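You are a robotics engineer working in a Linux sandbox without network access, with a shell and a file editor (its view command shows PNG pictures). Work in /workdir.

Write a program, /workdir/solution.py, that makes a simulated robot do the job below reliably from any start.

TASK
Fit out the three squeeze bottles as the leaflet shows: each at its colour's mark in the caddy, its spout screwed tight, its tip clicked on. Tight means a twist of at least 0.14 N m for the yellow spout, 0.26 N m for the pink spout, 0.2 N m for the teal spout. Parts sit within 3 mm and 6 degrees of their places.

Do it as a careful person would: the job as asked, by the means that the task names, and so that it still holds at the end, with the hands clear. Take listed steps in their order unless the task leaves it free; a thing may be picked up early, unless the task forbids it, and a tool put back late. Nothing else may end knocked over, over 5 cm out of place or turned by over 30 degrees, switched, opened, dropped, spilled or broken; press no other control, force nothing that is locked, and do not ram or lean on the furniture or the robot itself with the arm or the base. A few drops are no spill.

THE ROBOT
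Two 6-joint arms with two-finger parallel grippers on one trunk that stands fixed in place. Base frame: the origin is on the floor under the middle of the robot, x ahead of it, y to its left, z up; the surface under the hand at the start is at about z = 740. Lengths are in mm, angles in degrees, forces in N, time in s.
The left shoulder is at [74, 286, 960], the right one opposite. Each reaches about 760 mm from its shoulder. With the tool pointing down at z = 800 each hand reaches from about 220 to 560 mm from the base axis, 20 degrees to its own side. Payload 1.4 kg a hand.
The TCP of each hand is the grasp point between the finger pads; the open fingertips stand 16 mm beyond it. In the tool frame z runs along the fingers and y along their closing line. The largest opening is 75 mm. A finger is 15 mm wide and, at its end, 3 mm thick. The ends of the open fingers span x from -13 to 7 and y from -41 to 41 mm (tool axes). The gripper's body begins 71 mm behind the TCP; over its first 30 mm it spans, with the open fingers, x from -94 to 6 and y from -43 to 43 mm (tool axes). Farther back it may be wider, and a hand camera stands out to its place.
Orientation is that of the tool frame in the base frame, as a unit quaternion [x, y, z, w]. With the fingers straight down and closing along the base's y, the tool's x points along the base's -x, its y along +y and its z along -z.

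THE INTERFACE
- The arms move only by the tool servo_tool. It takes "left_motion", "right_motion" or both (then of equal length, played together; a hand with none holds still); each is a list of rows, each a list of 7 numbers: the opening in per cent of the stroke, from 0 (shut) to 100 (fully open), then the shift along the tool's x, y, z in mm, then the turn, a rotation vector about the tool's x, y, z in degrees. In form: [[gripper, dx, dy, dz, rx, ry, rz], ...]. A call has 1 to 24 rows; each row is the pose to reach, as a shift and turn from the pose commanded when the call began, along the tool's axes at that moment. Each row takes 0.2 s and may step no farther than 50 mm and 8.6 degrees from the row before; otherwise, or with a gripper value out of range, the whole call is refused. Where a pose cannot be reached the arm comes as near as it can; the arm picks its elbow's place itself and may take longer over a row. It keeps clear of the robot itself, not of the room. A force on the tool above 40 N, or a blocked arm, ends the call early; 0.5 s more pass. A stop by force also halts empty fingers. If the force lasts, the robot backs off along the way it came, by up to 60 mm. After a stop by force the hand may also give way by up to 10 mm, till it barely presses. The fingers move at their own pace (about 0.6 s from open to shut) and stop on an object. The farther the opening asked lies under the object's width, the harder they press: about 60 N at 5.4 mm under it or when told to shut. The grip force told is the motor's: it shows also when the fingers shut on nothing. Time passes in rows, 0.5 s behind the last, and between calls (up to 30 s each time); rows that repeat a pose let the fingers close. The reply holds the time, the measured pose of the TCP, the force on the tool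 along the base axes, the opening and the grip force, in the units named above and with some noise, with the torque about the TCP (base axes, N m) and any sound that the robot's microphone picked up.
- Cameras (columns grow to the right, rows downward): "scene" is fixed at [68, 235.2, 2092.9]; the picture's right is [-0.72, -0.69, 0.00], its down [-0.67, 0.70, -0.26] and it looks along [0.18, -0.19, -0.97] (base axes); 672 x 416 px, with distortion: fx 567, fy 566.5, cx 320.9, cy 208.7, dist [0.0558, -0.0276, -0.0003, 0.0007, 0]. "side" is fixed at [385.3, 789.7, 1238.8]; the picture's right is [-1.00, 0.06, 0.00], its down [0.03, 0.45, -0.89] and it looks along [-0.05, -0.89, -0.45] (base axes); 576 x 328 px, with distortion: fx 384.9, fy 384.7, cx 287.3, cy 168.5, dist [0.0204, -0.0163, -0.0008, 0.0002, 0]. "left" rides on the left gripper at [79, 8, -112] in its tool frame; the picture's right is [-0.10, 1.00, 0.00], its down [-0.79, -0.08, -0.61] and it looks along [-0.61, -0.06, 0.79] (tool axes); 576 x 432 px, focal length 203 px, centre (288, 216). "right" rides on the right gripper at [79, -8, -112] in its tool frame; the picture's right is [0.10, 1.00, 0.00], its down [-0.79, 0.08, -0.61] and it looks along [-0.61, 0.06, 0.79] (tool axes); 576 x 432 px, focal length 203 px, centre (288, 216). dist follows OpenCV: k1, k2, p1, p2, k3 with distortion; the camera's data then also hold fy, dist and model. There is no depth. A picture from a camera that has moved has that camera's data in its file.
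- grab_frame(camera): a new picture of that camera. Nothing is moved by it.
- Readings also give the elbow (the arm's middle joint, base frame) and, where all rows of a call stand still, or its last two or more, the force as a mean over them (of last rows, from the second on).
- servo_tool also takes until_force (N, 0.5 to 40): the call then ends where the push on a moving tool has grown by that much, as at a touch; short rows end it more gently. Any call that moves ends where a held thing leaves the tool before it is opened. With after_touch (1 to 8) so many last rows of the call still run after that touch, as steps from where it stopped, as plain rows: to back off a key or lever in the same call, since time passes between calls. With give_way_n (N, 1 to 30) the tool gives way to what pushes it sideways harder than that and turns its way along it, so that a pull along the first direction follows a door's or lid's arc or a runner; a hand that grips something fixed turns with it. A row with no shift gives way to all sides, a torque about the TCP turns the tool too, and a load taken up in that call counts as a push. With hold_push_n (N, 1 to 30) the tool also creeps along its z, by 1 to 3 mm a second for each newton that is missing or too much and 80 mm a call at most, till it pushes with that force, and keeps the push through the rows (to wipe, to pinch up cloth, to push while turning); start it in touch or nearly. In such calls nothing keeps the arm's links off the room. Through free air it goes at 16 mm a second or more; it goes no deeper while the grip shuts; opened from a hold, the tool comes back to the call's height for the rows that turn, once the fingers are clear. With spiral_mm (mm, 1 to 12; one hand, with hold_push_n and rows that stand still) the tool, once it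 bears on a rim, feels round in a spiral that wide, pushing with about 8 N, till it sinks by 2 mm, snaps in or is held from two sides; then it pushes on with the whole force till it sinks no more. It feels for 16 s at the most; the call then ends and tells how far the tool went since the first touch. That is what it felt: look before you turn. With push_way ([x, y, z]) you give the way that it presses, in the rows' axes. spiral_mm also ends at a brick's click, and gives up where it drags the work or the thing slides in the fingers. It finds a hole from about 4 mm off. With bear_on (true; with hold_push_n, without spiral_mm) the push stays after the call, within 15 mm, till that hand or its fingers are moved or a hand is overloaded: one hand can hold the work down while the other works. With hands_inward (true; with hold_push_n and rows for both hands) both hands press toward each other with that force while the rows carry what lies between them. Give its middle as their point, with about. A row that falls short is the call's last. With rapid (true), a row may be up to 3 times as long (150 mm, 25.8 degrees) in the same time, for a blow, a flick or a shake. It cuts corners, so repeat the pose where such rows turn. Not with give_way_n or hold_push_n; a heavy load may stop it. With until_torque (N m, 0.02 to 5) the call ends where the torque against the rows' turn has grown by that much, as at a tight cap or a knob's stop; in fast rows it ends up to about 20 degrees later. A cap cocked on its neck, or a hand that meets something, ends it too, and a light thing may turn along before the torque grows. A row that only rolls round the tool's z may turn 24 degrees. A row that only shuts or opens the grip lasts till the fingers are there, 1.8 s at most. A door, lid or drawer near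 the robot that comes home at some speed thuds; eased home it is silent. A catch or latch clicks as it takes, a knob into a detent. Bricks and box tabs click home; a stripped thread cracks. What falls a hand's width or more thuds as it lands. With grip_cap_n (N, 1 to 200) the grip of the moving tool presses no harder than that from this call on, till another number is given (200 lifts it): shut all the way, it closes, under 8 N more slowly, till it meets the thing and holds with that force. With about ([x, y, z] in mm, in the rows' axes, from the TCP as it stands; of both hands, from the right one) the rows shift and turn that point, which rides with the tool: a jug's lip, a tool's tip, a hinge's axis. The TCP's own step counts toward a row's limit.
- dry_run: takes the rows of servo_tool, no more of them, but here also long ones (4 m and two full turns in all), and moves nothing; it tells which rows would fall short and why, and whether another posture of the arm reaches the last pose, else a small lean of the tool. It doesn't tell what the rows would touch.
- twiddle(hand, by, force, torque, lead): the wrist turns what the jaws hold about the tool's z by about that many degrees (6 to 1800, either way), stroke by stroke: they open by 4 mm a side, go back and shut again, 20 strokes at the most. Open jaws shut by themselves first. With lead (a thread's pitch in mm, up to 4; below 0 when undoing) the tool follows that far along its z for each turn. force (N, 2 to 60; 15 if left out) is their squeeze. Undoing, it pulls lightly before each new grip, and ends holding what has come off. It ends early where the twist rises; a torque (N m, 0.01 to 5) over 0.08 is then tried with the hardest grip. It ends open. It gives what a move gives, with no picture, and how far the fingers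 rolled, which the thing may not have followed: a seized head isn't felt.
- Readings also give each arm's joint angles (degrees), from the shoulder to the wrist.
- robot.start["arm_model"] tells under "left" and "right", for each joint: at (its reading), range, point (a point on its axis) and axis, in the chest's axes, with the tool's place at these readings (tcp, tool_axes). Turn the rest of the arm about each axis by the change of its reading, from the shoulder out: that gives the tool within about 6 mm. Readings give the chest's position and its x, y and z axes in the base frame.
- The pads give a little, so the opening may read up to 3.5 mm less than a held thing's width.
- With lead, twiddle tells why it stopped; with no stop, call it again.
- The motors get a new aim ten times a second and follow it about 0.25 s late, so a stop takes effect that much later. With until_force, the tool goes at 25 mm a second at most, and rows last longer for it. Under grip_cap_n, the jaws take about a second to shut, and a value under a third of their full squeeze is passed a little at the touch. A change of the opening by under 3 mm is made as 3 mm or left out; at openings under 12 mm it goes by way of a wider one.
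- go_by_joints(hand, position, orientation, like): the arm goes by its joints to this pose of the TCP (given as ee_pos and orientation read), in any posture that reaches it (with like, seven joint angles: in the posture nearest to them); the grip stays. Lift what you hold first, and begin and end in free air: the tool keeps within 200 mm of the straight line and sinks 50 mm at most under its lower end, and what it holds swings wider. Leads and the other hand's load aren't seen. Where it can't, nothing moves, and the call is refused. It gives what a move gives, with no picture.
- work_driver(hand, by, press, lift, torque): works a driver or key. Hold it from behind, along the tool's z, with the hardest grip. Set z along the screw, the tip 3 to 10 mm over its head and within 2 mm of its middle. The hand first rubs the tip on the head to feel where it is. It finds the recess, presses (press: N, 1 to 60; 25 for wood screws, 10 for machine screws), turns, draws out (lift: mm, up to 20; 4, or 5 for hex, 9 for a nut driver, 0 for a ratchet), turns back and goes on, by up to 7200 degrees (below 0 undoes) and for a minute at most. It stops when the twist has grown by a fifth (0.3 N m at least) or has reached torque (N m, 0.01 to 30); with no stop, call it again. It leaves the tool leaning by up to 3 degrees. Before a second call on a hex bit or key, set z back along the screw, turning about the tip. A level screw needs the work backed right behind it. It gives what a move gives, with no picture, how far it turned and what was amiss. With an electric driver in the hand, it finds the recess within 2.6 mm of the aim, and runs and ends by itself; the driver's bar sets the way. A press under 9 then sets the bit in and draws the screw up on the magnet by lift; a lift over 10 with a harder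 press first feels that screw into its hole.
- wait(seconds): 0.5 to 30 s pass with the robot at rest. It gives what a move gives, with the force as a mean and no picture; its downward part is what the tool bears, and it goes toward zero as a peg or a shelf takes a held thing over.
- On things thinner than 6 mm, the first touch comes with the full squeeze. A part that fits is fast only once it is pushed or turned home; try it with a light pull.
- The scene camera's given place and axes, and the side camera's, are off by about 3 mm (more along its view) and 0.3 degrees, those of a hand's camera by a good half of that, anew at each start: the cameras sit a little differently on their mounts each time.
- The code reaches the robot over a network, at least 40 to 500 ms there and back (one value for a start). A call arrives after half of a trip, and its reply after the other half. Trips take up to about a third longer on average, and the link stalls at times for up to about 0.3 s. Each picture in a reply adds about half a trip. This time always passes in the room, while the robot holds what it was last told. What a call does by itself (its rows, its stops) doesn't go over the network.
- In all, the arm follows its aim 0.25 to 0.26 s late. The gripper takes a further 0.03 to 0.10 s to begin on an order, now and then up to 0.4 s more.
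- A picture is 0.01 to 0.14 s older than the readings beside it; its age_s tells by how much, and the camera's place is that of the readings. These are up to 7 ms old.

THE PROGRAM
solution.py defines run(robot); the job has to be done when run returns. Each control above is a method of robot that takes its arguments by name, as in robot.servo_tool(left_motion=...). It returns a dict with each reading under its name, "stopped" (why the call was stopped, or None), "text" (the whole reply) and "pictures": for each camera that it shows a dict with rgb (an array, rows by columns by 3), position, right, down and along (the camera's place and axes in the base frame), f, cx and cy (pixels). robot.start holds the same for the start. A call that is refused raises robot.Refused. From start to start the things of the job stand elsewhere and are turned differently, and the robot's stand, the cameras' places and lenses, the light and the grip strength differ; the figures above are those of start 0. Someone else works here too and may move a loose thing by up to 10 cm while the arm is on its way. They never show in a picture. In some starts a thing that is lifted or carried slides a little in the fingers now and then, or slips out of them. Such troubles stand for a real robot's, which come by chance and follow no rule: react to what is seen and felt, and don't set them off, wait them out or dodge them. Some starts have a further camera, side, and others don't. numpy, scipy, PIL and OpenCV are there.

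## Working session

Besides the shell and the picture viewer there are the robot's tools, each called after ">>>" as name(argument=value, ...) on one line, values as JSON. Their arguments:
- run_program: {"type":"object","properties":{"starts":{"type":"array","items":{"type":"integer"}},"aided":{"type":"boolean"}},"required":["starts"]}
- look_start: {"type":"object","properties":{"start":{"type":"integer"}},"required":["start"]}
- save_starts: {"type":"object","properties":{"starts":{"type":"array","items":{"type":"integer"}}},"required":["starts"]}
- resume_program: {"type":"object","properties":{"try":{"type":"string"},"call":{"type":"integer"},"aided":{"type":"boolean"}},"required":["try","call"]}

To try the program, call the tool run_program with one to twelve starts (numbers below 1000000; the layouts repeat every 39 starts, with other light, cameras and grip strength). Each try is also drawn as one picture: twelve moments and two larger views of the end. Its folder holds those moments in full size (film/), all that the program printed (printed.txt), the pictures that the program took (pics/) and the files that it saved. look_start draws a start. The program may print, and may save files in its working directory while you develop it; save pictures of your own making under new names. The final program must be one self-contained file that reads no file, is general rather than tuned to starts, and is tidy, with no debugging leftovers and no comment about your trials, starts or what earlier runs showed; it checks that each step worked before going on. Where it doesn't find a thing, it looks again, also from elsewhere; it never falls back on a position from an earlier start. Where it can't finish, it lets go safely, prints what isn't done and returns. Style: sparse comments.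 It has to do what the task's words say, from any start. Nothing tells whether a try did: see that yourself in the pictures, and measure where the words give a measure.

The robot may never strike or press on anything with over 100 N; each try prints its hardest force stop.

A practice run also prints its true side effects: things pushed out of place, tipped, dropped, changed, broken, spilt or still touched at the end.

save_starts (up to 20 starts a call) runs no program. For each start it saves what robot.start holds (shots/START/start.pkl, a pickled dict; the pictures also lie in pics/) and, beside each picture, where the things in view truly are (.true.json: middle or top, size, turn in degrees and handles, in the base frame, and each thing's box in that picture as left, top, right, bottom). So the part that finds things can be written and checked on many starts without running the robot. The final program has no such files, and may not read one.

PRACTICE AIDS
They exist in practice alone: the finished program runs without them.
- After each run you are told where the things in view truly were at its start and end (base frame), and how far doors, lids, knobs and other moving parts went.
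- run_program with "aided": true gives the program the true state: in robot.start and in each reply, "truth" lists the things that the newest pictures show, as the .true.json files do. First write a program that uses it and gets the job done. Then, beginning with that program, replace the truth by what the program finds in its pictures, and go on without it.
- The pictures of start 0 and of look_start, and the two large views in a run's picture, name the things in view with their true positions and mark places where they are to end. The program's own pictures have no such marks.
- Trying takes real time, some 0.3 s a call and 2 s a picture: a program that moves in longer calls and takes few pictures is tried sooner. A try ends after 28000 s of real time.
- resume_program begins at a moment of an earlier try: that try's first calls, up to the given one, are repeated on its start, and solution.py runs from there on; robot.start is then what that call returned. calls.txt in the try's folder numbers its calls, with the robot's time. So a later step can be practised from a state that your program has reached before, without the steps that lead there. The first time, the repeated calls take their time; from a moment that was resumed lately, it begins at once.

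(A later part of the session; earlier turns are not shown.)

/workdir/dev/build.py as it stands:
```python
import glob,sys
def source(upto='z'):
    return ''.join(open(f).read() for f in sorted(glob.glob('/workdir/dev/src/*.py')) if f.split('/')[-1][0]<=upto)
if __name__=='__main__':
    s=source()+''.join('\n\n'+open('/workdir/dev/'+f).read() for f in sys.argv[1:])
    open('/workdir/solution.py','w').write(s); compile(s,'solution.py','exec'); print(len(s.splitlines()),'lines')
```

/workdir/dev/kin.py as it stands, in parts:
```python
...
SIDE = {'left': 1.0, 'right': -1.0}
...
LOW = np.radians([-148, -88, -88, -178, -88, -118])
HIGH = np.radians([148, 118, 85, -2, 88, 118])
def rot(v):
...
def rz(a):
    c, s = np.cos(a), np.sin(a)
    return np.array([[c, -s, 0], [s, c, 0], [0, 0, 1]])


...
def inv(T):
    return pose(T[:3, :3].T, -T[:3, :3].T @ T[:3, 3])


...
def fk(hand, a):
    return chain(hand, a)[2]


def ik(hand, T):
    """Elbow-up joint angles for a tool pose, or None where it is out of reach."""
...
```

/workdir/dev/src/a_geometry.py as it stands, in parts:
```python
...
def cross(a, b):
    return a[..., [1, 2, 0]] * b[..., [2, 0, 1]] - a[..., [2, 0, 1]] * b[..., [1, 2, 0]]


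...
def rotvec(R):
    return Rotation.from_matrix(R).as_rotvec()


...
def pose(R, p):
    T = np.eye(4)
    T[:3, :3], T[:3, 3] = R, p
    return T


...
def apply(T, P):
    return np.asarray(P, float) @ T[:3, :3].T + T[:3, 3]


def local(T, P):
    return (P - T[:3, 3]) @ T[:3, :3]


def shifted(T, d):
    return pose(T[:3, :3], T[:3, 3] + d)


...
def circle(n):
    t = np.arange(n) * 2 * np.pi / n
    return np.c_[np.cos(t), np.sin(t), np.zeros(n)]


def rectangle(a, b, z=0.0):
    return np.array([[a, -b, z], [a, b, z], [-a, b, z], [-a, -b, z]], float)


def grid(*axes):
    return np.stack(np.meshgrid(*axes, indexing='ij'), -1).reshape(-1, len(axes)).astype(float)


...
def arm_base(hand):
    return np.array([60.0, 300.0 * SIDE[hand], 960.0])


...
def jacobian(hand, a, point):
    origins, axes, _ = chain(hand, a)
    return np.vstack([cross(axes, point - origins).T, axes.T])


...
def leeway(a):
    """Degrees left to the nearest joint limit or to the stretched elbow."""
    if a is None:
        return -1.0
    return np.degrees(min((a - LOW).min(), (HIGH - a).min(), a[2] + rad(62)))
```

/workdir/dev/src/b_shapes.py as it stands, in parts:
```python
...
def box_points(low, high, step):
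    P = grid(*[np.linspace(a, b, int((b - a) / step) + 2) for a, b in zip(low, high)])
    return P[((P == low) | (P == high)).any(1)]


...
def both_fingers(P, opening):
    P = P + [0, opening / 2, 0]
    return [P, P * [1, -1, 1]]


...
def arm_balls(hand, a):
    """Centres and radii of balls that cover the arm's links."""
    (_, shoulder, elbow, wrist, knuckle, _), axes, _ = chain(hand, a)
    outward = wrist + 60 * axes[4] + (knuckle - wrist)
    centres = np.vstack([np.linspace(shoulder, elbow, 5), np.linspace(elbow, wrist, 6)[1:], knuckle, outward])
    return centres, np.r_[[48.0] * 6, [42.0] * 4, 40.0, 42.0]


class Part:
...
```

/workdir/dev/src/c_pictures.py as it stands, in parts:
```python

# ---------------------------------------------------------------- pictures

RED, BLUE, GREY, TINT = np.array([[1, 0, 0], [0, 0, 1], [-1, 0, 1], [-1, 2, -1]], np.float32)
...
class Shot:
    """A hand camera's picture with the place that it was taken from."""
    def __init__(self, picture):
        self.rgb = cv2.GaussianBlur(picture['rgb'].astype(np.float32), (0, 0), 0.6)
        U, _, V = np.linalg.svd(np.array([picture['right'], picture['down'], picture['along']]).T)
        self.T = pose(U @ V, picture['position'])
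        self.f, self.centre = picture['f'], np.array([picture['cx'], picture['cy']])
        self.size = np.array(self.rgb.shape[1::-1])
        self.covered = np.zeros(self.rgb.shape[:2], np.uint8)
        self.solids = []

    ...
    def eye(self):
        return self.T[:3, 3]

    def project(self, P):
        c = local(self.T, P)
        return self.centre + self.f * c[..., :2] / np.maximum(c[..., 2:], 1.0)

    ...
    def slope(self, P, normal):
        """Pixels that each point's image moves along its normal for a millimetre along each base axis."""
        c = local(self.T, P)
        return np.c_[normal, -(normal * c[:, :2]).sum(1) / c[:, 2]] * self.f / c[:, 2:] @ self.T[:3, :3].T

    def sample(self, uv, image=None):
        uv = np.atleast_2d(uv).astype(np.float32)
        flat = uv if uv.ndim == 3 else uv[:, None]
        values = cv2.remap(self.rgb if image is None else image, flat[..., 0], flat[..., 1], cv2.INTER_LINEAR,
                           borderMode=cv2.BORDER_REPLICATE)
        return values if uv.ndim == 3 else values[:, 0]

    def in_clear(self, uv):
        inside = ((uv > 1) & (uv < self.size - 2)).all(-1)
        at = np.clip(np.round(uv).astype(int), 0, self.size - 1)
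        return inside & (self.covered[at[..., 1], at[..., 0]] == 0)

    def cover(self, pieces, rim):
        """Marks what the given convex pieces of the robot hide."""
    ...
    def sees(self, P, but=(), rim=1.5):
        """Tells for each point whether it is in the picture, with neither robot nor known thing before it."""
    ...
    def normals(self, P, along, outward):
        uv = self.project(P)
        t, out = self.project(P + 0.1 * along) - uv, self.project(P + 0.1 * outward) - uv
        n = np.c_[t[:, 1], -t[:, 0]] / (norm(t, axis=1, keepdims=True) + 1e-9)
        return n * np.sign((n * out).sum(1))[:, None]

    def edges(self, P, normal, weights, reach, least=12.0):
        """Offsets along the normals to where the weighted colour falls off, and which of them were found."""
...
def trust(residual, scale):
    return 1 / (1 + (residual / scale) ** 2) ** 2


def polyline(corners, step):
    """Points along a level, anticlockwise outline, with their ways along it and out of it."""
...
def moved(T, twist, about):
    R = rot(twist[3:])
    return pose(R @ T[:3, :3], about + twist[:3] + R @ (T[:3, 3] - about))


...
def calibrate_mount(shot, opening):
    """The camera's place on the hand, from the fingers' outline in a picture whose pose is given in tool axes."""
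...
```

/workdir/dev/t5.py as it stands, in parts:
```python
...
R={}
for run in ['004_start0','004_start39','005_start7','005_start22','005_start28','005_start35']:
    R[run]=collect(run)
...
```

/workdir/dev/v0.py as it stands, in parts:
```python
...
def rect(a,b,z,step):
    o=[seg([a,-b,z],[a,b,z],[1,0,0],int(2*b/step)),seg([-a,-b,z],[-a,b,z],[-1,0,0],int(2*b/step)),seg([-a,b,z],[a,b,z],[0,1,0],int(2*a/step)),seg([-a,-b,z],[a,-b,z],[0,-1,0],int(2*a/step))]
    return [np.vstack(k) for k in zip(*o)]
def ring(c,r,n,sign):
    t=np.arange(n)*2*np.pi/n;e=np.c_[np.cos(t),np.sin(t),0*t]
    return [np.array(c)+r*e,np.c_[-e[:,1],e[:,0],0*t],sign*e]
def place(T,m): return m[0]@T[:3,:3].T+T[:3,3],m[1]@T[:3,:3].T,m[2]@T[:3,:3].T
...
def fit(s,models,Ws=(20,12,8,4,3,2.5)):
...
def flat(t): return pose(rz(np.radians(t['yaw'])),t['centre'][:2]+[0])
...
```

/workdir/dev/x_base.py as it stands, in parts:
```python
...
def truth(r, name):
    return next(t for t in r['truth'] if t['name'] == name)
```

View /workdir/v1.png

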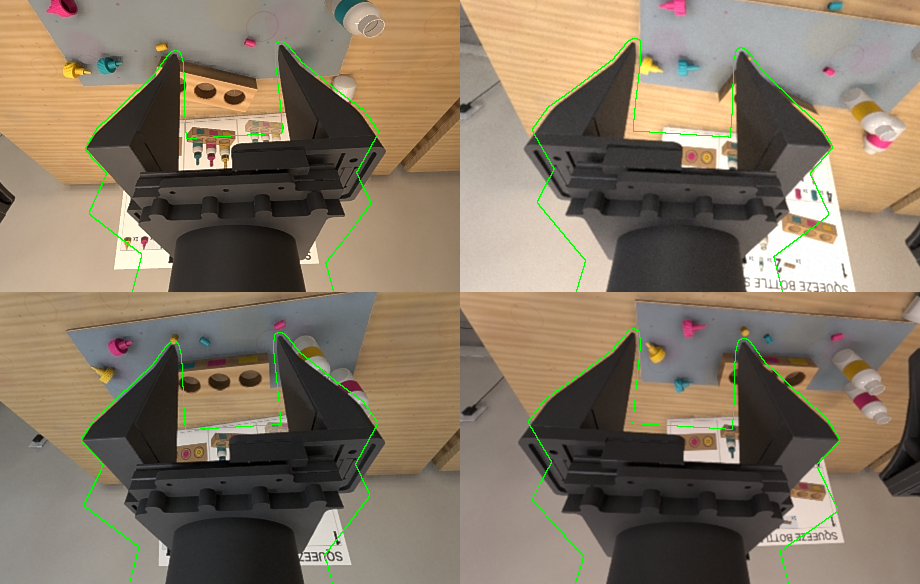

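```bash
cd /workdir/dev; sed -i "s/np.array(\[picture\['cx'\], picture\['cy'\]\])$/np.array([picture['cx'], picture['cy']]) - 0.5/" src/c_pictures.py
cat > src/d_arm.py <<'E'


# ---------------------------------------------------------------- moving an arm

FRICTION = rad([0.35, 1.2, 0.9, 0.7, 0.55, 0.55])
BACKLASH = rad(0.13)
# Spread of an arm's errors: joint offsets, base shift and tilt, tool shift and turn, and the joints' passing play.
ARM_SPREAD = np.r_[rad([2.0] * 6), [6.0] * 3, rad([0.3] * 2), [1.5] * 3, rad([0.6] * 3), rad([0.16] * 6)]


class Trouble(Exception):
    """A step went wrong; the scene has to be looked at again."""


def between(A, B, step, turn=7.0):
    """Poses on the straight way from A to B."""
    shift, spin = B[:3, 3] - A[:3, 3], rotvec(B[:3, :3] @ A[:3, :3].T)
    n = int(max(norm(shift) / step, np.degrees(norm(spin)) / turn)) + 1
    return [pose(rot(spin * s) @ A[:3, :3], A[:3, 3] + shift * s) for s in np.arange(1, n + 1) / n]


class Arm:
    def __init__(self, rig, hand, error):
        self.rig, self.hand, self.error = rig, hand, error
        self.aim = self.read()
        self.opening = 75.0
        self.held = self.grasp = None
        self.lag = {1: FRICTION.copy(), -1: -FRICTION}
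        self.last_way = np.zeros(6)
        self.seen_at = self.joints
        self.camera = self.given_camera = None

    def reading(self, name):
        return np.array(self.rig.reply[f'{self.hand}_{name}'], float)

    def read(self):
        return pose(Rotation.from_quat(self.reading('orientation')).as_matrix(), self.reading('ee_pos'))

    @property
    def joints(self):
        a = ik(self.hand, self.read())
        if a is None:
            q, s = self.reading('joint angles'), SIDE[self.hand]
            a = rad([-s * q[0], q[1], q[3] - 90, q[4] - 90, s * (q[5] - 90), s * q[6]])
        return a - BACKLASH * self.last_way

    @property
    def width(self):
        return float(self.reading('gripper_width'))

    def tool(self, a=None, error=None):
        """The tool's true pose."""
        e = self.error if error is None else error
        T = fk(self.hand, (self.joints if a is None else a) + e[:6] + e[17:])
        return moved(T, np.r_[e[6:11], 0], arm_base(self.hand)) @ pose(rot(e[14:17]), e[11:14])

    def solve(self, T):
        """The joint angles that bring the tool truly to T, or None."""
        e, base = self.error, arm_base(self.hand)
        a = ik(self.hand, inv(moved(np.eye(4), np.r_[e[6:11], 0], base)) @ T @ inv(pose(rot(e[14:17]), e[11:14])))
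        return None if a is None else a - e[:6] - e[17:]

    def reaches(self, T, spare=3.0):
        return leeway(self.solve(T)) > spare

    def send(self, aims, **options):
        """Plays poses as rows; tells whether all of them ran."""
        dense = []
        for T in aims:
            dense += between(dense[-1] if dense else self.aim, T, 48, 8.4)
        while dense:
            part, dense = dense[:24], dense[24:]
            steps = [inv(self.aim) @ T for T in part]
            rows = [[self.opening / 0.75, *D[:3, 3].tolist(), *np.degrees(rotvec(D[:3, :3])).tolist()] for D in steps]
            reply = self.rig.call('servo_tool', **{self.hand + '_motion': rows}, **options)
            self.aim = part[-1]
            if reply['stopped'] or any('out of reach' in key for key in reply):
                self.aim = None
                return False
        return True

    def regain(self):
        """After a stop the commanded pose is unknown: gives it anew."""
        T = self.read()
        self.rig.call('go_by_joints', hand=self.hand, position=T[:3, 3].tolist(),
                      orientation=Rotation.from_matrix(T[:3, :3]).as_quat().tolist())
        self.aim = T

    def follow(self, path, rest=3, learn=True, **options):
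        """Moves through joint angles, each joint led by as much as its friction holds it back."""
        if self.aim is None:
            self.regain()
        start = self.joints
        turned, way, aims = start.copy(), np.zeros(6), []
        for a in path:
            moving = np.abs(a - turned) > rad(0.12)
            way[moving], turned[moving] = np.sign(a - turned)[moving], a[moving]
            idle = start + BACKLASH * self.last_way + (self.lag[1] + self.lag[-1]) / 2
            led = np.where(way == 0, idle, turned + np.where(way > 0, self.lag[1], self.lag[-1]) + BACKLASH * way)
            aims.append(fk(self.hand, np.clip(led, LOW, HIGH)))
        done = self.send(aims + aims[-1:] * rest, **options)
        stirred = np.abs(self.joints - start) > rad(0.1)
        self.last_way = np.where(stirred & (way != 0), way, self.last_way)
        if done and learn and rest > 1:
            short = turned - self.joints
            for s in (1, -1):
                change = np.where(stirred, 0.5 * short, s * rad(0.15)) * (way == s)
                self.lag[s] = s * np.clip(s * (self.lag[s] + change), 0.1 * FRICTION, 2.5 * FRICTION)
        return done

    def line(self, T, step=20.0, start=None, **options):
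        path = [self.solve(W) for W in between(self.tool() if start is None else start, T, step)]
        if min(map(leeway, path)) < 0:
            raise Trouble('a straight move is out of reach')
        return self.follow(path, **options)

    def settle(self, T, within=0.6, point=(0, 0, 0), tries=5):
        """Works a point of the tool toward its place at the pose T; gives the distance left."""
        goal = apply(T, point)
        for left in range(tries, -1, -1):
            now, a = self.tool(), self.joints
            miss = np.r_[goal - apply(now, point), 50 * rotvec(T[:3, :3] @ now[:3, :3].T)]
            if not left or (norm(miss[:3]) < within and norm(miss[3:]) < 1.3):
                return norm(miss[:3])
            J = jacobian(self.hand, a, goal) * np.repeat([1, 50], 3)[:, None]
            best = None
            for chosen in itertools.product((0, 1), repeat=6):
                step = np.linalg.solve((J * chosen).T @ (J * chosen) + 20 * np.eye(6), (J * chosen).T @ miss)
                unsure = rad(np.where(np.abs(step) < rad(0.22), 0.25, 0.09)) * chosen
                cost = norm(J @ step - miss) ** 2 + norm(J * unsure) ** 2 if any(chosen) else np.inf
                if best is None or cost < best[0]:
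                    best = cost, step
            if not self.follow([a + best[1]], rest=2):
                raise Trouble('the hand was stopped')

    def grip(self, opening, **options):
        if self.aim is None:
            self.regain()
        self.opening = opening
        self.send([self.aim] * 2, **options)
        return self.width
E
cat > src/e_world.py <<'E'


# ---------------------------------------------------------------- where things are

def mosaic(shots, z, measure, step=4.0):
    """The pictures' mean view from above of the plane at height z, with the place of each cell."""
    P = grid(np.arange(100, 860, step), np.arange(-640, 640, step), [z]).reshape(int(760 / step), -1, 3)
    total, count = np.zeros(P.shape[:2], np.float32), np.zeros(P.shape[:2], np.float32)
    for shot in shots:
        uv = shot.project(P)
        weight = shot.in_clear(uv) * (local(shot.T, P)[..., 2] > 50) * (300 / norm(P - shot.eye, axis=2)) ** 4
        total += measure(shot.sample(uv)) * weight
        count += weight
    return total / np.maximum(count, 1e-6), count > 0.005, P


def best_match(image, P, template, yaws, allowed=True):
    """Slides a template, a function of its own x and y, over a mosaic; gives the best score and pose."""
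    step = P[1, 0, 0] - P[0, 0, 0]
    span = np.arange(-85, 86) * step
    cells = grid(span, span, [0])
    best = -np.inf, None
    for yaw in yaws:
        kernel = template(*(cells @ rz(rad(yaw)))[:, :2].T).reshape(len(span), -1).astype(np.float32)
        score = np.where(allowed, cv2.filter2D(image.astype(np.float32), -1, kernel, borderType=cv2.BORDER_CONSTANT), -np.inf)
        at = np.unravel_index(score.argmax(), score.shape)
        if score[at] > best[0]:
            best = score[at], pose(rz(rad(yaw)), P[at])
    return best


def contrast(inside, outside):
    return inside / inside.sum() - outside / outside.sum()


def board_template(x, y):
    beyond = np.maximum(np.abs(x) - BOARD_HALF[0], np.abs(y) - BOARD_HALF[1])
    return contrast((beyond < 0) & (beyond > -35), (beyond > 0) & (beyond < 30))


def caddy_template(x, y, holes=HOLES.values()):
    hole = np.min([np.hypot(x - h, y) for h in holes], 0)
    return contrast((hole > HOLE_RADIUS + 2) & (hole < 35), hole < HOLE_RADIUS - 2)


def leaflet_template(x, y):
    beside = np.abs(x) - SHEET_HALF[0]
    return contrast((beside < 0) & (y > 0) & (y < 40), (beside < 30) & (y > -30) & (y < 30) & ((y < 0) | (beside > 8)))


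def greyness(rgb):
    return rgb @ GREY / (rgb.sum(-1) + 20)


def landmarks():
    rim = circle(36)
    holes = [(rim * HOLE_RADIUS + [x, 0, CADDY_HALF[2]], cross(UP, rim), -rim) for x in HOLES.values()]
    top = polyline(rectangle(*CADDY_HALF), 4)
    return {'board': (polyline(rectangle(*BOARD_HALF), 5), GREY, 15.0),
            'caddy': ([np.vstack(k) for k in zip(top, *holes)], RED, 10.0)}


class World:
    """What is known of the scene and of the arms' errors, kept up to date from the hand cameras' pictures."""

    LANDMARKS = landmarks()
    SLOT = {'left': slice(0, 23), 'right': slice(23, 46), 'board': slice(46, 52), 'caddy': slice(52, 58)}

    def __init__(self, robot):
        self.robot, self.reply = robot, robot.start
        self.errors = np.zeros(58)
        self.spread = np.diag(np.r_[ARM_SPREAD, ARM_SPREAD, np.full(12, 1e-4)] ** 2)
        self.arms = {hand: Arm(self, hand, self.errors[self.SLOT[hand]]) for hand in SIDE}
        self.places = {'board': None, 'caddy': None, 'leaflet': None}
        self.parts = {(colour, shape): Part(colour, shape) for shape in (BOTTLE, SPOUT, TIP) for colour in HOLES}
        for hand, arm in self.arms.items():
            shot = Shot(robot.start['pictures'][hand])
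            shot.T = arm.given_camera = inv(arm.read()) @ shot.T
            arm.camera = calibrate_mount(shot, arm.width)

    def call(self, name, **arguments):
        self.reply = getattr(self.robot, name)(**arguments)
        for arm in self.arms.values():
            if arm.held:
                arm.held.T = arm.tool() @ arm.grasp
        return self.reply

    def other(self, arm):
        return self.arms['left' if arm.hand == 'right' else 'right']

    def set_place(self, name, T, spread):
        slot = self.SLOT[name]
        self.places[name] = T
        self.spread[slot, :] = self.spread[:, slot] = 0
        self.spread[slot, slot] = np.diag(np.maximum(spread, 1e-4) ** 2)

    def loosen(self, name, mm, degrees):
        slot = self.SLOT[name]
        self.spread[slot, slot] += np.diag(np.array([mm, mm, 0, 0, 0, rad(degrees)]) ** 2)

    def snap(self, arm):
        """A new picture of that hand's camera, placed by the arm's readings alone."""
        shot = Shot(self.robot.grab_frame(camera=arm.hand)['pictures'][arm.hand])
        a = ik(arm.hand, shot.T @ inv(arm.given_camera))
        shot.arm, shot.joints = arm, arm.joints if a is None else a - BACKLASH * arm.last_way
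        shot.T = arm.tool(shot.joints) @ arm.camera
        for each in self.arms.values():
            pieces = [side for piece in FINGER_PIECES for side in both_fingers(piece, each.width)]
            pieces += [box_points(*box, 20) for box in HAND_BOXES]
            if each is not arm:
                pieces.append(each.camera[:3, 3] + box_points((-85, -14, -28), (20, 14, 4), 30))
                shot.cover([c + r * box_points((-0.8,) * 3, (0.8,) * 3, 2) for c, r in zip(*arm_balls(each.hand, each.joints))], 2)
            shot.cover([apply(arm.tool(shot.joints) if each is arm else each.tool(), P) for P in pieces], 2 if each is arm else 4)
        self.note_solids(shot)
        return shot

    def note_solids(self, shot):
        shot.solids = [(part, part.T) for part in self.parts.values() if part.T is not None]
        if self.places['caddy'] is not None:
            shot.solids.append(('caddy', self.places['caddy']))

    def locate(self, shot, reach=None, names=('board', 'caddy')):
        """Refines the picture's place, the arm's errors and the landmarks' places by the landmarks' edges."""
        arm, slot = shot.arm, self.SLOT[shot.arm.hand]
        play = slice(slot.stop - 6, slot.stop)
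        kept = 0.97 * np.exp(-np.degrees(np.abs(shot.joints - arm.seen_at).max()) / 12)
        arm.seen_at = shot.joints
        self.errors[play] *= kept
        self.spread[play, :] *= kept
        self.spread[:, play] *= kept
        self.spread[play, play] += np.diag(ARM_SPREAD[17:] ** 2) * (1 - kept ** 2)
        names = [name for name in names if self.places[name] is not None]
        errors, places = self.errors.copy(), dict(self.places)
        shot.T = arm.tool(shot.joints) @ arm.camera
        lever = np.zeros((6, 58))
        for i, nudge in enumerate(np.diag(ARM_SPREAD / 1000)):
            T = arm.tool(shot.joints, arm.error + nudge) @ arm.camera
            lever[:, slot.start + i] = np.r_[T[:3, 3] - shot.eye, rotvec(T[:3, :3] @ shot.T[:3, :3].T)] / nudge[i]
        if reach is None:
            doubt = np.sqrt(np.diag(lever @ self.spread @ lever.T))
            reach = np.clip(2.5 * shot.f * (doubt[:3].max() / 250 + doubt[3:].max()), 5, 24)
        prior, change, shot.found = np.linalg.inv(self.spread), np.zeros(58), {}
        for reach in np.geomspace(reach, 2, 3 + int(reach / 6)):
            rows, offsets = [np.zeros((0, 58))], [[]]
            for name in names:
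                (P, along, outward), weights, least = self.LANDMARKS[name]
                T = self.places[name]
                P = apply(T, P)
                seen = shot.sees(P, but=(name,), rim=3)
                n = shot.normals(P[seen], along[seen] @ T[:3, :3].T, outward[seen] @ T[:3, :3].T)
                offset, ok = shot.edges(P[seen], n, weights, reach, least)
                shot.found[name] = (ok & (np.abs(offset) < 1.5)).sum(), seen.sum()
                P = P[seen][ok]
                g = shot.slope(P, n[ok])
                J = -np.c_[g, cross(P - shot.eye, g)] @ lever
                J[:, self.SLOT[name]] = np.c_[g, cross(P - T[:3, 3], g)]
                rows.append(J)
                offsets.append(offset[ok])
            J, offset, step = np.vstack(rows), np.concatenate(offsets), np.zeros(58)
            for scale in (reach, reach / 2, reach / 3, reach / 3):
                w = trust(J @ step - offset, scale) / max(reach / 4, 1.0) ** 2
                H = prior + J.T @ (J * w[:, None])
                step = np.linalg.solve(H, J.T @ (w * offset) - prior @ change)
            change += step
            self.errors[:46] = errors[:46] + change[:46]
            for name in ('board', 'caddy'):
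                if places[name] is not None:
                    self.places[name] = moved(places[name], change[self.SLOT[name]], places[name][:3, 3])
            shot.T = arm.tool(shot.joints) @ arm.camera
        self.spread = np.linalg.inv(H)
        if arm.held:
            arm.held.T = arm.tool() @ arm.grasp
        self.note_solids(shot)
        return shot

    def look(self, arm, **options):
        return self.locate(self.snap(arm), **options)

    def find_board(self, shots):
        grey, seen, P = mosaic(shots, BOARD_TOP, greyness)
        wood = np.percentile(grey[seen & (np.abs(P[..., 1]) < 450) & (P[..., 0] > 230) & (P[..., 0] < 600)], 20)
        score, T = best_match(np.clip((grey - wood) / -wood, 0, 1) * seen + 0.3 * ~seen, P, board_template,
                              range(-180, 0, 5), P[..., 0] > 280)
        self.set_place('board', shifted(T, -UP * BOARD_HALF[2]), np.array([20, 20, 0, 0, 0, rad(4)]))
        return score

    def find_leaflet(self, shots):
        blue, seen, P = mosaic(shots, TABLE, lambda rgb: np.log(rgb[..., 2] + 10))
        board = np.abs(local(self.places['board'], P))[..., :2] - BOARD_HALF[:2]
        seen &= board.max(2) > 6
        wood = np.percentile(blue[seen & (board.max(2) < 60)], 40)
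        score, self.places['leaflet'] = best_match(np.clip(blue - wood, 0, 0.6) * seen + 0.15 * ~seen, P, leaflet_template,
                                                   range(-135, -44, 2), P[..., 0] > self.places['board'][0, 3] + 60)
        return score

    def find_caddy(self, shots):
        red, seen, P = mosaic(shots, BOARD_TOP + 2 * CADDY_HALF[2], lambda rgb: np.log(rgb[..., 0] + 15))
        near = (np.abs(local(self.places['board'], P))[..., :2] < BOARD_HALF[:2] + 110).all(2)
        score, T = best_match(np.where(seen, red, np.median(red[seen])), P, caddy_template, range(-180, 0, 4), near)
        self.set_place('caddy', shifted(T, -UP * CADDY_HALF[2]), np.r_[[6.0] * 3, rad([5, 5, 4])])
        return score
E
cat > debug.py <<'E'
import pickle, time, traceback
np.set_printoptions(precision=2, suppress=True, linewidth=170)


class Recorder:
    def __init__(s, robot):
        s.robot, s.start, s.Refused, s.log, s.truth = robot, robot.start, robot.Refused, [], {}
        s.keep('start', {}, robot.start)

    def keep(s, name, k, r):
        for t in r.get('truth', []):
            s.truth[t['name']] = t
        r = dict(r)
        if 'pictures' in r:
            r['pictures'] = {c: dict(p, rgb=cv2.imencode('.png', p['rgb'])[1]) for c, p in r['pictures'].items() if c in SIDE}
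        s.log.append((name, k, r))

    def __getattr__(s, name):
        def call(**k):
            try:
                r = getattr(s.robot, name)(**k)
            except s.Refused as e:
                s.log.append((name, k, str(e)))
                raise
            s.keep(name, k, r)
            return r
        return call

    def save(s):
        pickle.dump(s.log, open('log.pkl', 'wb'))
E
cat > t14.py <<'E'
import build,pickle,sys,time;exec(build.source())
np.set_printoptions(precision=2,suppress=True,linewidth=170)
class Fake:
    def __init__(s,d): s.start=d
    def grab_frame(s,camera): return s.start
import json,glob
for s in range(40):
    d=pickle.load(open(f'../shots/{s}/start.pkl','rb'));th={}
    for f in glob.glob(f'../shots/{s}/pics/*.true.json'):
        for t in json.load(open(f))['things']: th[t['name']]=t
    t0=time.time();w=World(Fake(d));S=[w.snap(a) for a in w.arms.values()]
    sc=w.find_board(S[:1]);b0=w.places['board'][:3,3].copy()
    for x in S: w.locate(x,reach=24)
    def rel(n,t):
        T=inv(w.places['board'])@w.places[n];b=th['bottle board'];B=pose(rz(rad(b['yaw'])),b['centre']);E=inv(pose(rz(rad(t['yaw'])),t['centre']))@B@T
        return E[:3,3].round(),round((np.degrees(np.arctan2(E[1,0],E[0,0]))+90)%180-90)
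    sc2=w.find_caddy(S);c0=rel('caddy',th['bottle caddy'])
    for x in S+S: w.locate(x,reach=8)
    sc3=w.find_leaflet(S)
    print(s,'%.2f'%sc,(w.places['board'][:3,3]-th['bottle board']['centre'])[:2].round(),[tuple(map(int,x.found['board'])) for x in S],'%.2f'%sc2,*c0,*rel('caddy',th['bottle caddy']),'%.2f'%sc3,rel('leaflet',th['bottle leaflet']) if 'bottle leaflet' in th else '')
print(time.time()-t0)
E
python t14.py
```

```text
0 0.46 [  7. -10.] [(163, 259), (198, 278)] 0.54 [-1. -1. -0.] 1 [-0. -3.  3.] 0 0.36 (array([  -5.,  -84., -133.]), -1)
1 0.46 [ 8. -9.] [(178, 236), (165, 251)] 0.63 [-7.  2. -0.] 0 [-1.  1.  3.] 1 0.26 (array([   9.,  -84., -133.]), -1)
2 0.49 [9. 9.] [(152, 200), (186, 255)] 0.82 [ 2. -3. -0.] 0 [ 2. -7.  4.] 0 0.33 
3 0.51 [19.  4.] [(160, 210), (197, 268)] 0.77 [ -4. -11.  -1.] 4 [1. 0. 1.] 0 0.21 
4 0.52 [8. 0.] [(158, 231), (157, 240)] 0.56 [66. -0. -1.] 3 [64. -1.  1.] 2 0.37 (array([  -4.,  -84., -133.]), 0)
5 0.42 [11. -7.] [(168, 239), (177, 250)] 0.69 [ 3. -1. -0.] 1 [-1. -2.  1.] 1 0.38 
6 0.58 [13. -0.] [(167, 263), (161, 238)] 0.51 [61. -3. -0.] 1 [63.  2.  4.] 0 0.38 (array([   4.,  -83., -133.]), 0)
7 0.34 [ 9. -5.] [(105, 177), (176, 267)] 0.66 [ 2.  2. -0.] 0 [ 0. -1.  3.] 0 0.22 
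8 0.29 [1. 1.] [(116, 160), (169, 247)] 0.54 [-2. -2. -0.] 0 [-2. -2.  1.] 0 0.28 
9 0.50 [ 7. -5.] [(151, 218), (157, 235)] 0.69 [ 3. -4. -1.] 2 [ 1. -3.  2.] 0 0.33 (array([ -63.,  -89., -134.]), 1)
10 0.56 [16.  1.] [(163, 280), (184, 252)] 0.43 [-3. -2. -0.] 1 [-3. -1.  4.] 0 0.34 (array([   5.,  -82., -133.]), -1)
11 0.51 [ 9. -4.] [(152, 267), (169, 270)] 0.65 [ 2. -4. -1.] 1 [ 1. -4.  3.] 0 0.33 (array([ -14.,  -82., -133.]), 3)
12 0.29 [16.  3.] [(84, 148), (190, 258)] 0.76 [-1.  3. -0.] 2 [-0. -3.  2.] 0 0.19 
13 0.47 [10.  7.] [(189, 252), (157, 232)] 0.66 [-3.  2. -0.] 0 [-1. -2.  1.] 0 0.30 (array([ -29.,  -86., -133.]), 1)
14 0.36 [10. -7.] [(141, 215), (166, 271)] 0.67 [ 3. -6. -0.] -2 [-0. -3.  0.] 0 0.38 (array([  -1.,  -84., -133.]), 1)
15 0.33 [ 4. -2.] [(121, 188), (170, 256)] 0.61 [ 3. -3. -0.] -2 [-1. -2.  2.] 0 0.28 
16 0.60 [10. -2.] [(177, 257), (163, 233)] 0.70 [ 3. -2. -0.] 1 [3. 2. 4.] 0 0.35 (array([   4.,  -83., -134.]), -1)
17 0.55 [9. 0.] [(177, 289), (167, 248)] 0.66 [ 3. -9. -0.] -3 [-0. -3.  2.] 0 0.34 (array([   2.,  -88., -133.]), 1)
18 0.26 [ 9. -4.] [(83, 131), (173, 249)] 0.83 [ 0. -1. -1.] -1 [-1. -1.  1.] 0 0.23 
19 0.50 [12.  4.] [(173, 237), (167, 247)] 0.61 [-1. -0. -0.] -1 [ 1. -4.  2.] 0 0.38 (array([   9.,  -85., -133.]), -1)
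20 0.26 [24.  5.] [(107, 144), (182, 292)] 0.71 [-5.  8. -0.] 1 [-1. -2.  1.] 0 0.39 (array([  43.,  -90., -134.]), 1)
21 0.53 [10. -1.] [(157, 223), (191, 250)] 0.43 [-62.  -0.  -0.] 0 [-62.  -1.   1.] 1 0.40 
22 0.48 [ 5. -6.] [(150, 285), (180, 269)] 0.66 [-4.  1. -1.] -1 [-1. -4.  4.] 0 0.35 (array([  -3.,  -86., -134.]), 1)
23 0.54 [ 8. -9.] [(164, 223), (189, 253)] 0.46 [-54.  -6.  -0.] 0 [-61.  -3.   2.] -2 0.32 (array([  86.,  -84., -133.]), 0)
24 0.50 [10.  4.] [(171, 240), (139, 209)] 0.67 [-3.  0. -1.] 1 [-3.  2.  3.] 0 0.38 (array([-334.,   64., -133.]), -54)
25 0.47 [ 8. -3.] [(171, 246), (188, 275)] 0.55 [-5. -7. -0.] 0 [-3. -0.  4.] 0 0.39 (array([  -6.,  -82., -133.]), 1)
26 0.32 [ 4. -3.] [(80, 121), (146, 236)] 0.40 [ 32. -26.  -0.] 88 [ 23. -30.  -0.] 83 0.38 
27 0.45 [ 3. -9.] [(184, 282), (163, 286)] 0.63 [ 2. -4. -1.] 0 [-1. -3.  2.] 0 0.34 (array([  13.,  -90., -134.]), 1)
28 0.44 [13.  2.] [(167, 245), (160, 270)] 0.74 [-1.  1. -0.] -1 [ 1. -4.  3.] 0 0.38 (array([   9.,  -86., -133.]), 2)
29 0.52 [13. -1.] [(170, 241), (181, 255)] 0.58 [-2.  1. -0.] -2 [-2.  1.  3.] -1 0.39 (array([   3.,  -83., -133.]), -1)
30 0.29 [22.  3.] [(84, 139), (169, 263)] 0.65 [-5. 14. -1.] 3 [-1. -3.  0.] 0 0.36 
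31 0.60 [11. -5.] [(162, 255), (121, 224)] 0.39 [63. -3.  1.] -1 [ 56. -10. -13.] -2 0.30 (array([   6.,  -79., -133.]), 3)
32 0.49 [13.  0.] [(159, 266), (204, 272)] 0.73 [-1. -1. -0.] 0 [ 1. -3.  3.] 0 0.36 (array([  -4.,  -84., -133.]), 0)
33 0.56 [ 6. -5.] [(175, 233), (179, 238)] 0.61 [ 6. -4. -1.] 0 [2. 2. 2.] 1 0.34 (array([ -14.,  -86., -134.]), 3)
34 0.39 [18. 81.] [(65, 110), (81, 223)] 0.42 [151. -50.   0.] -3 [150. -49.  -3.] -12 0.19 
35 0.43 [ 3. -2.] [(140, 216), (171, 286)] 0.65 [-1.  0. -1.] -2 [-1. -2.  1.] 1 0.37 (array([  -2.,  -85., -134.]), -1)
36 0.34 [12.  5.] [(132, 165), (188, 260)] 0.56 [-9. -5. -1.] 3 [ 2. -2.  0.] 0 0.27 
37 0.47 [11.  9.] [(168, 213), (167, 237)] 0.66 [ 6. -7.  1.] -2 [0. 2. 2.] 1 0.35 
38 0.32 [45. -9.] [(84, 143), (166, 259)] 0.49 [-16. -51.  -0.] -8 [-15. -44.   4.] -10 0.17 
39 0.48 [  7. -13.] [(171, 277), (171, 279)] 0.53 [ 2. -2. -0.] 1 [-0. -3.  2.] 0 0.38 (array([  -7.,  -85., -133.]), -1)
0.624730110168457
```

```bash
cd /workdir/dev; cat > t15.py <<'E'
import build,pickle,sys,time;exec(build.source())
import v0
np.set_printoptions(precision=2,suppress=True,linewidth=170)
def load(run):
  L=pickle.load(open(f'../runs/{run}/log.pkl','rb'));shots=[]
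  TR={t['name']:t for l in L for t in l[2].get('truth',[])}
  B=v0.flat(TR['bottle board']);C=v0.flat(TR['bottle caddy'])
  M=[(v0.place(B,v0.rect(280,100,749,5)),'br',15),(v0.place(C,v0.rect(100,36,785,4)),'red',10)]+[(v0.place(C,v0.ring([x,0,785],23,30,-1)),'red',15) for x in(-60,0,60)]
  for n,k,r in L:
    if n!='grab_frame' or k['camera'] not in SIDE: continue
    p=r['pictures'][k['camera']];s=v0.Shot(p);s.c=s.c-.5;e,cnt=v0.fit(s,M)
    if sum(cnt)<120 or np.sqrt(np.diag(s.cov))[:3].max()>1.2: continue
    S=Shot(p);S.T=s.T;S.covered=s.blocked;S.raw=p['rgb'];shots.append(S)
  return TR,shots
if __name__=='__main__':
  out=[]
  for run in ['004_start0','005_start7','005_start28']:
    TR,shots=load(run);C=pose(rz(rad(TR['bottle caddy']['yaw'])),TR['bottle caddy']['centre']);row=[]
    P=np.zeros((100,440,3));P[...,0]=np.linspace(-110,110,440);P[...,1]=-36;P[...,2]=np.linspace(25,-25,100)[:,None]
    sc=[(-(local(C,s.eye)[1]+36)/norm(s.eye-C[:3,3])**2*s.in_clear(s.project(apply(C,P))).mean()**3) for s in shots]
    for i in np.argsort(sc)[::-1][:2]:
        s=shots[i];row.append(s.sample(s.project(apply(C,P)),s.raw)[...,::-1])
    P=np.zeros((180,440,3));P[...,0]=np.linspace(-110,110,440);P[...,2]=18;P[...,1]=np.linspace(45,-45,180)[:,None]
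    sc=[((local(C,s.eye)[2])**3/norm(s.eye-C[:3,3])**4*s.in_clear(s.project(apply(C,P))).mean()**3) for s in shots]
    for i in np.argsort(sc)[::-1][[0,2]]:
        s=shots[i];row.append(s.sample(s.project(apply(C,P)),s.raw)[...,::-1])
    out.append(np.vstack(row))
  cv2.imwrite('../v1.png',np.hstack(out))
E
python t15.py
```

```text
(no output)
```

View /workdir/v1.png

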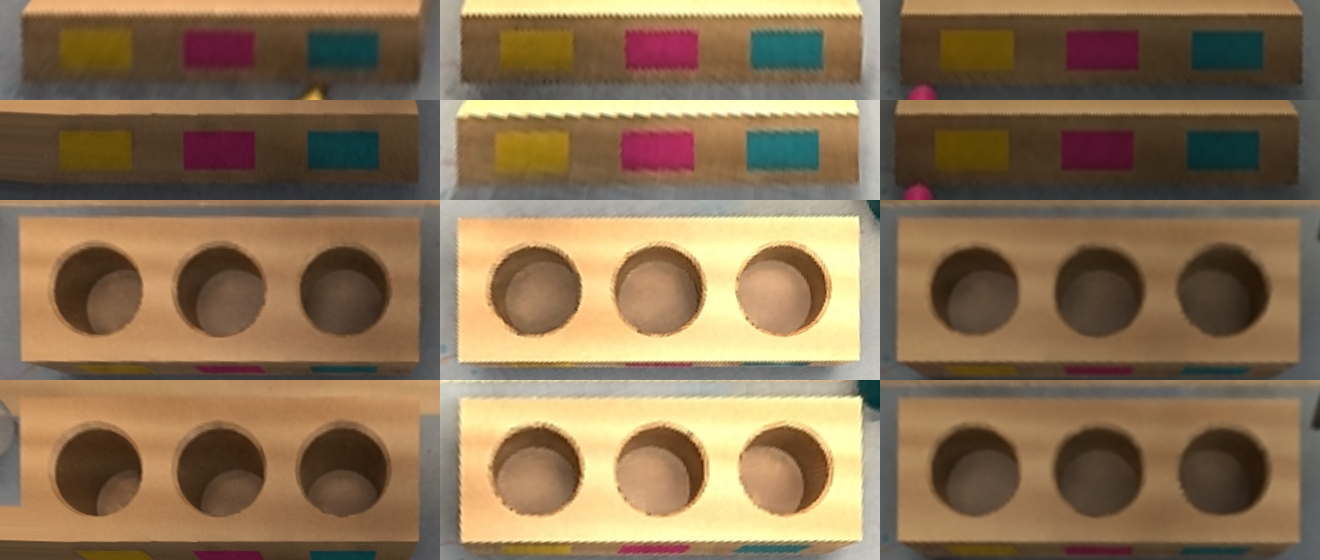

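```bash
cd /workdir/dev; cat > t16.py <<'E'
from t15 import *
import v0
from scipy.optimize import least_squares
for run in ['004_start0','004_start39','005_start7','005_start28']:
  TR,shots=load(run)
  B=pose(rz(rad(TR['bottle board']['yaw'])),TR['bottle board']['centre'][:2]+[749]);C=pose(rz(rad(TR['bottle caddy']['yaw'])),TR['bottle caddy']['centre'][:2]+[785])
  shots=sorted(shots,key=lambda s:norm(s.eye-C[:3,3]))[:12]
  def model(p):
    Cc=C@pose(rz(p[7]/100),[p[5],p[6],p[8]]);rim=circle(36)
    L=[(B,polyline(rectangle(280,100),5),GREY,[280/280,p[0]/100]),(Cc,polyline(rectangle(100,36),4),RED,[p[1]/100,p[2]/36])]
    o=[(apply(T,m[0]*[*k,1]),m[1]@T[:3,:3].T,m[2]@T[:3,:3].T,np.tile(w,(len(m[0]),1))) for T,m,w,k in L]
    o+=[(apply(Cc,rim*p[3]+[x*p[4],0,0]),cross(UP,rim)@Cc[:3,:3].T,-rim@Cc[:3,:3].T,np.tile(RED,(36,1))) for x in(-1,0,1)]
    return [np.vstack(k) for k in zip(*o)]
  p=np.array([100,100,36,23,61.5,0,0,0,0.])
  for reach in(3,2,2):
    P,al,out,W=model(p);obs=[]
    for s in shots:
        n=s.normals(P,al,out);off,ok=s.edges(P,n,W,reach);ok&=local(s.T,P)[:,2]>20;obs.append((ok,n[ok],(s.project(P)+off[:,None]*n)[ok],s.T.copy()))
    def res(x):
        P=model(x[:9])[0];o=[]
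        for i,(s,(ok,n,q,T)) in enumerate(zip(shots,obs)):
            s.T=moved(T,x[9+6*i:15+6*i]*[1,1,1,.01,.01,.01],T[:3,3]);o.append(((s.project(P[ok])-q)*n).sum(1))
        return np.concatenate(o)
    r=least_squares(res,np.r_[p,np.zeros(6*len(shots))],loss='cauchy',f_scale=.3,max_nfev=12);p=r.x[:9];res(r.x)
  print(run,p,np.median(abs(r.fun)))
E
python t16.py
```

```text
004_start0 [98.32 99.68 36.08 22.51 62.18  0.99  0.32 -0.04 -0.33] 0.0812124819301992
004_start39 [ 98.59 100.08  36.19  22.5   62.38   0.68   0.41  -0.03  -0.51] 0.08691344376521638
005_start7 [ 98.68 101.11  35.27  22.32  62.29  -0.7    0.45  -0.1   -1.16] 0.09365598132560479
005_start28 [ 98.62 101.05  36.37  22.92  62.1    0.05   0.48  -0.01  -0.79] 0.08156261849623256
```

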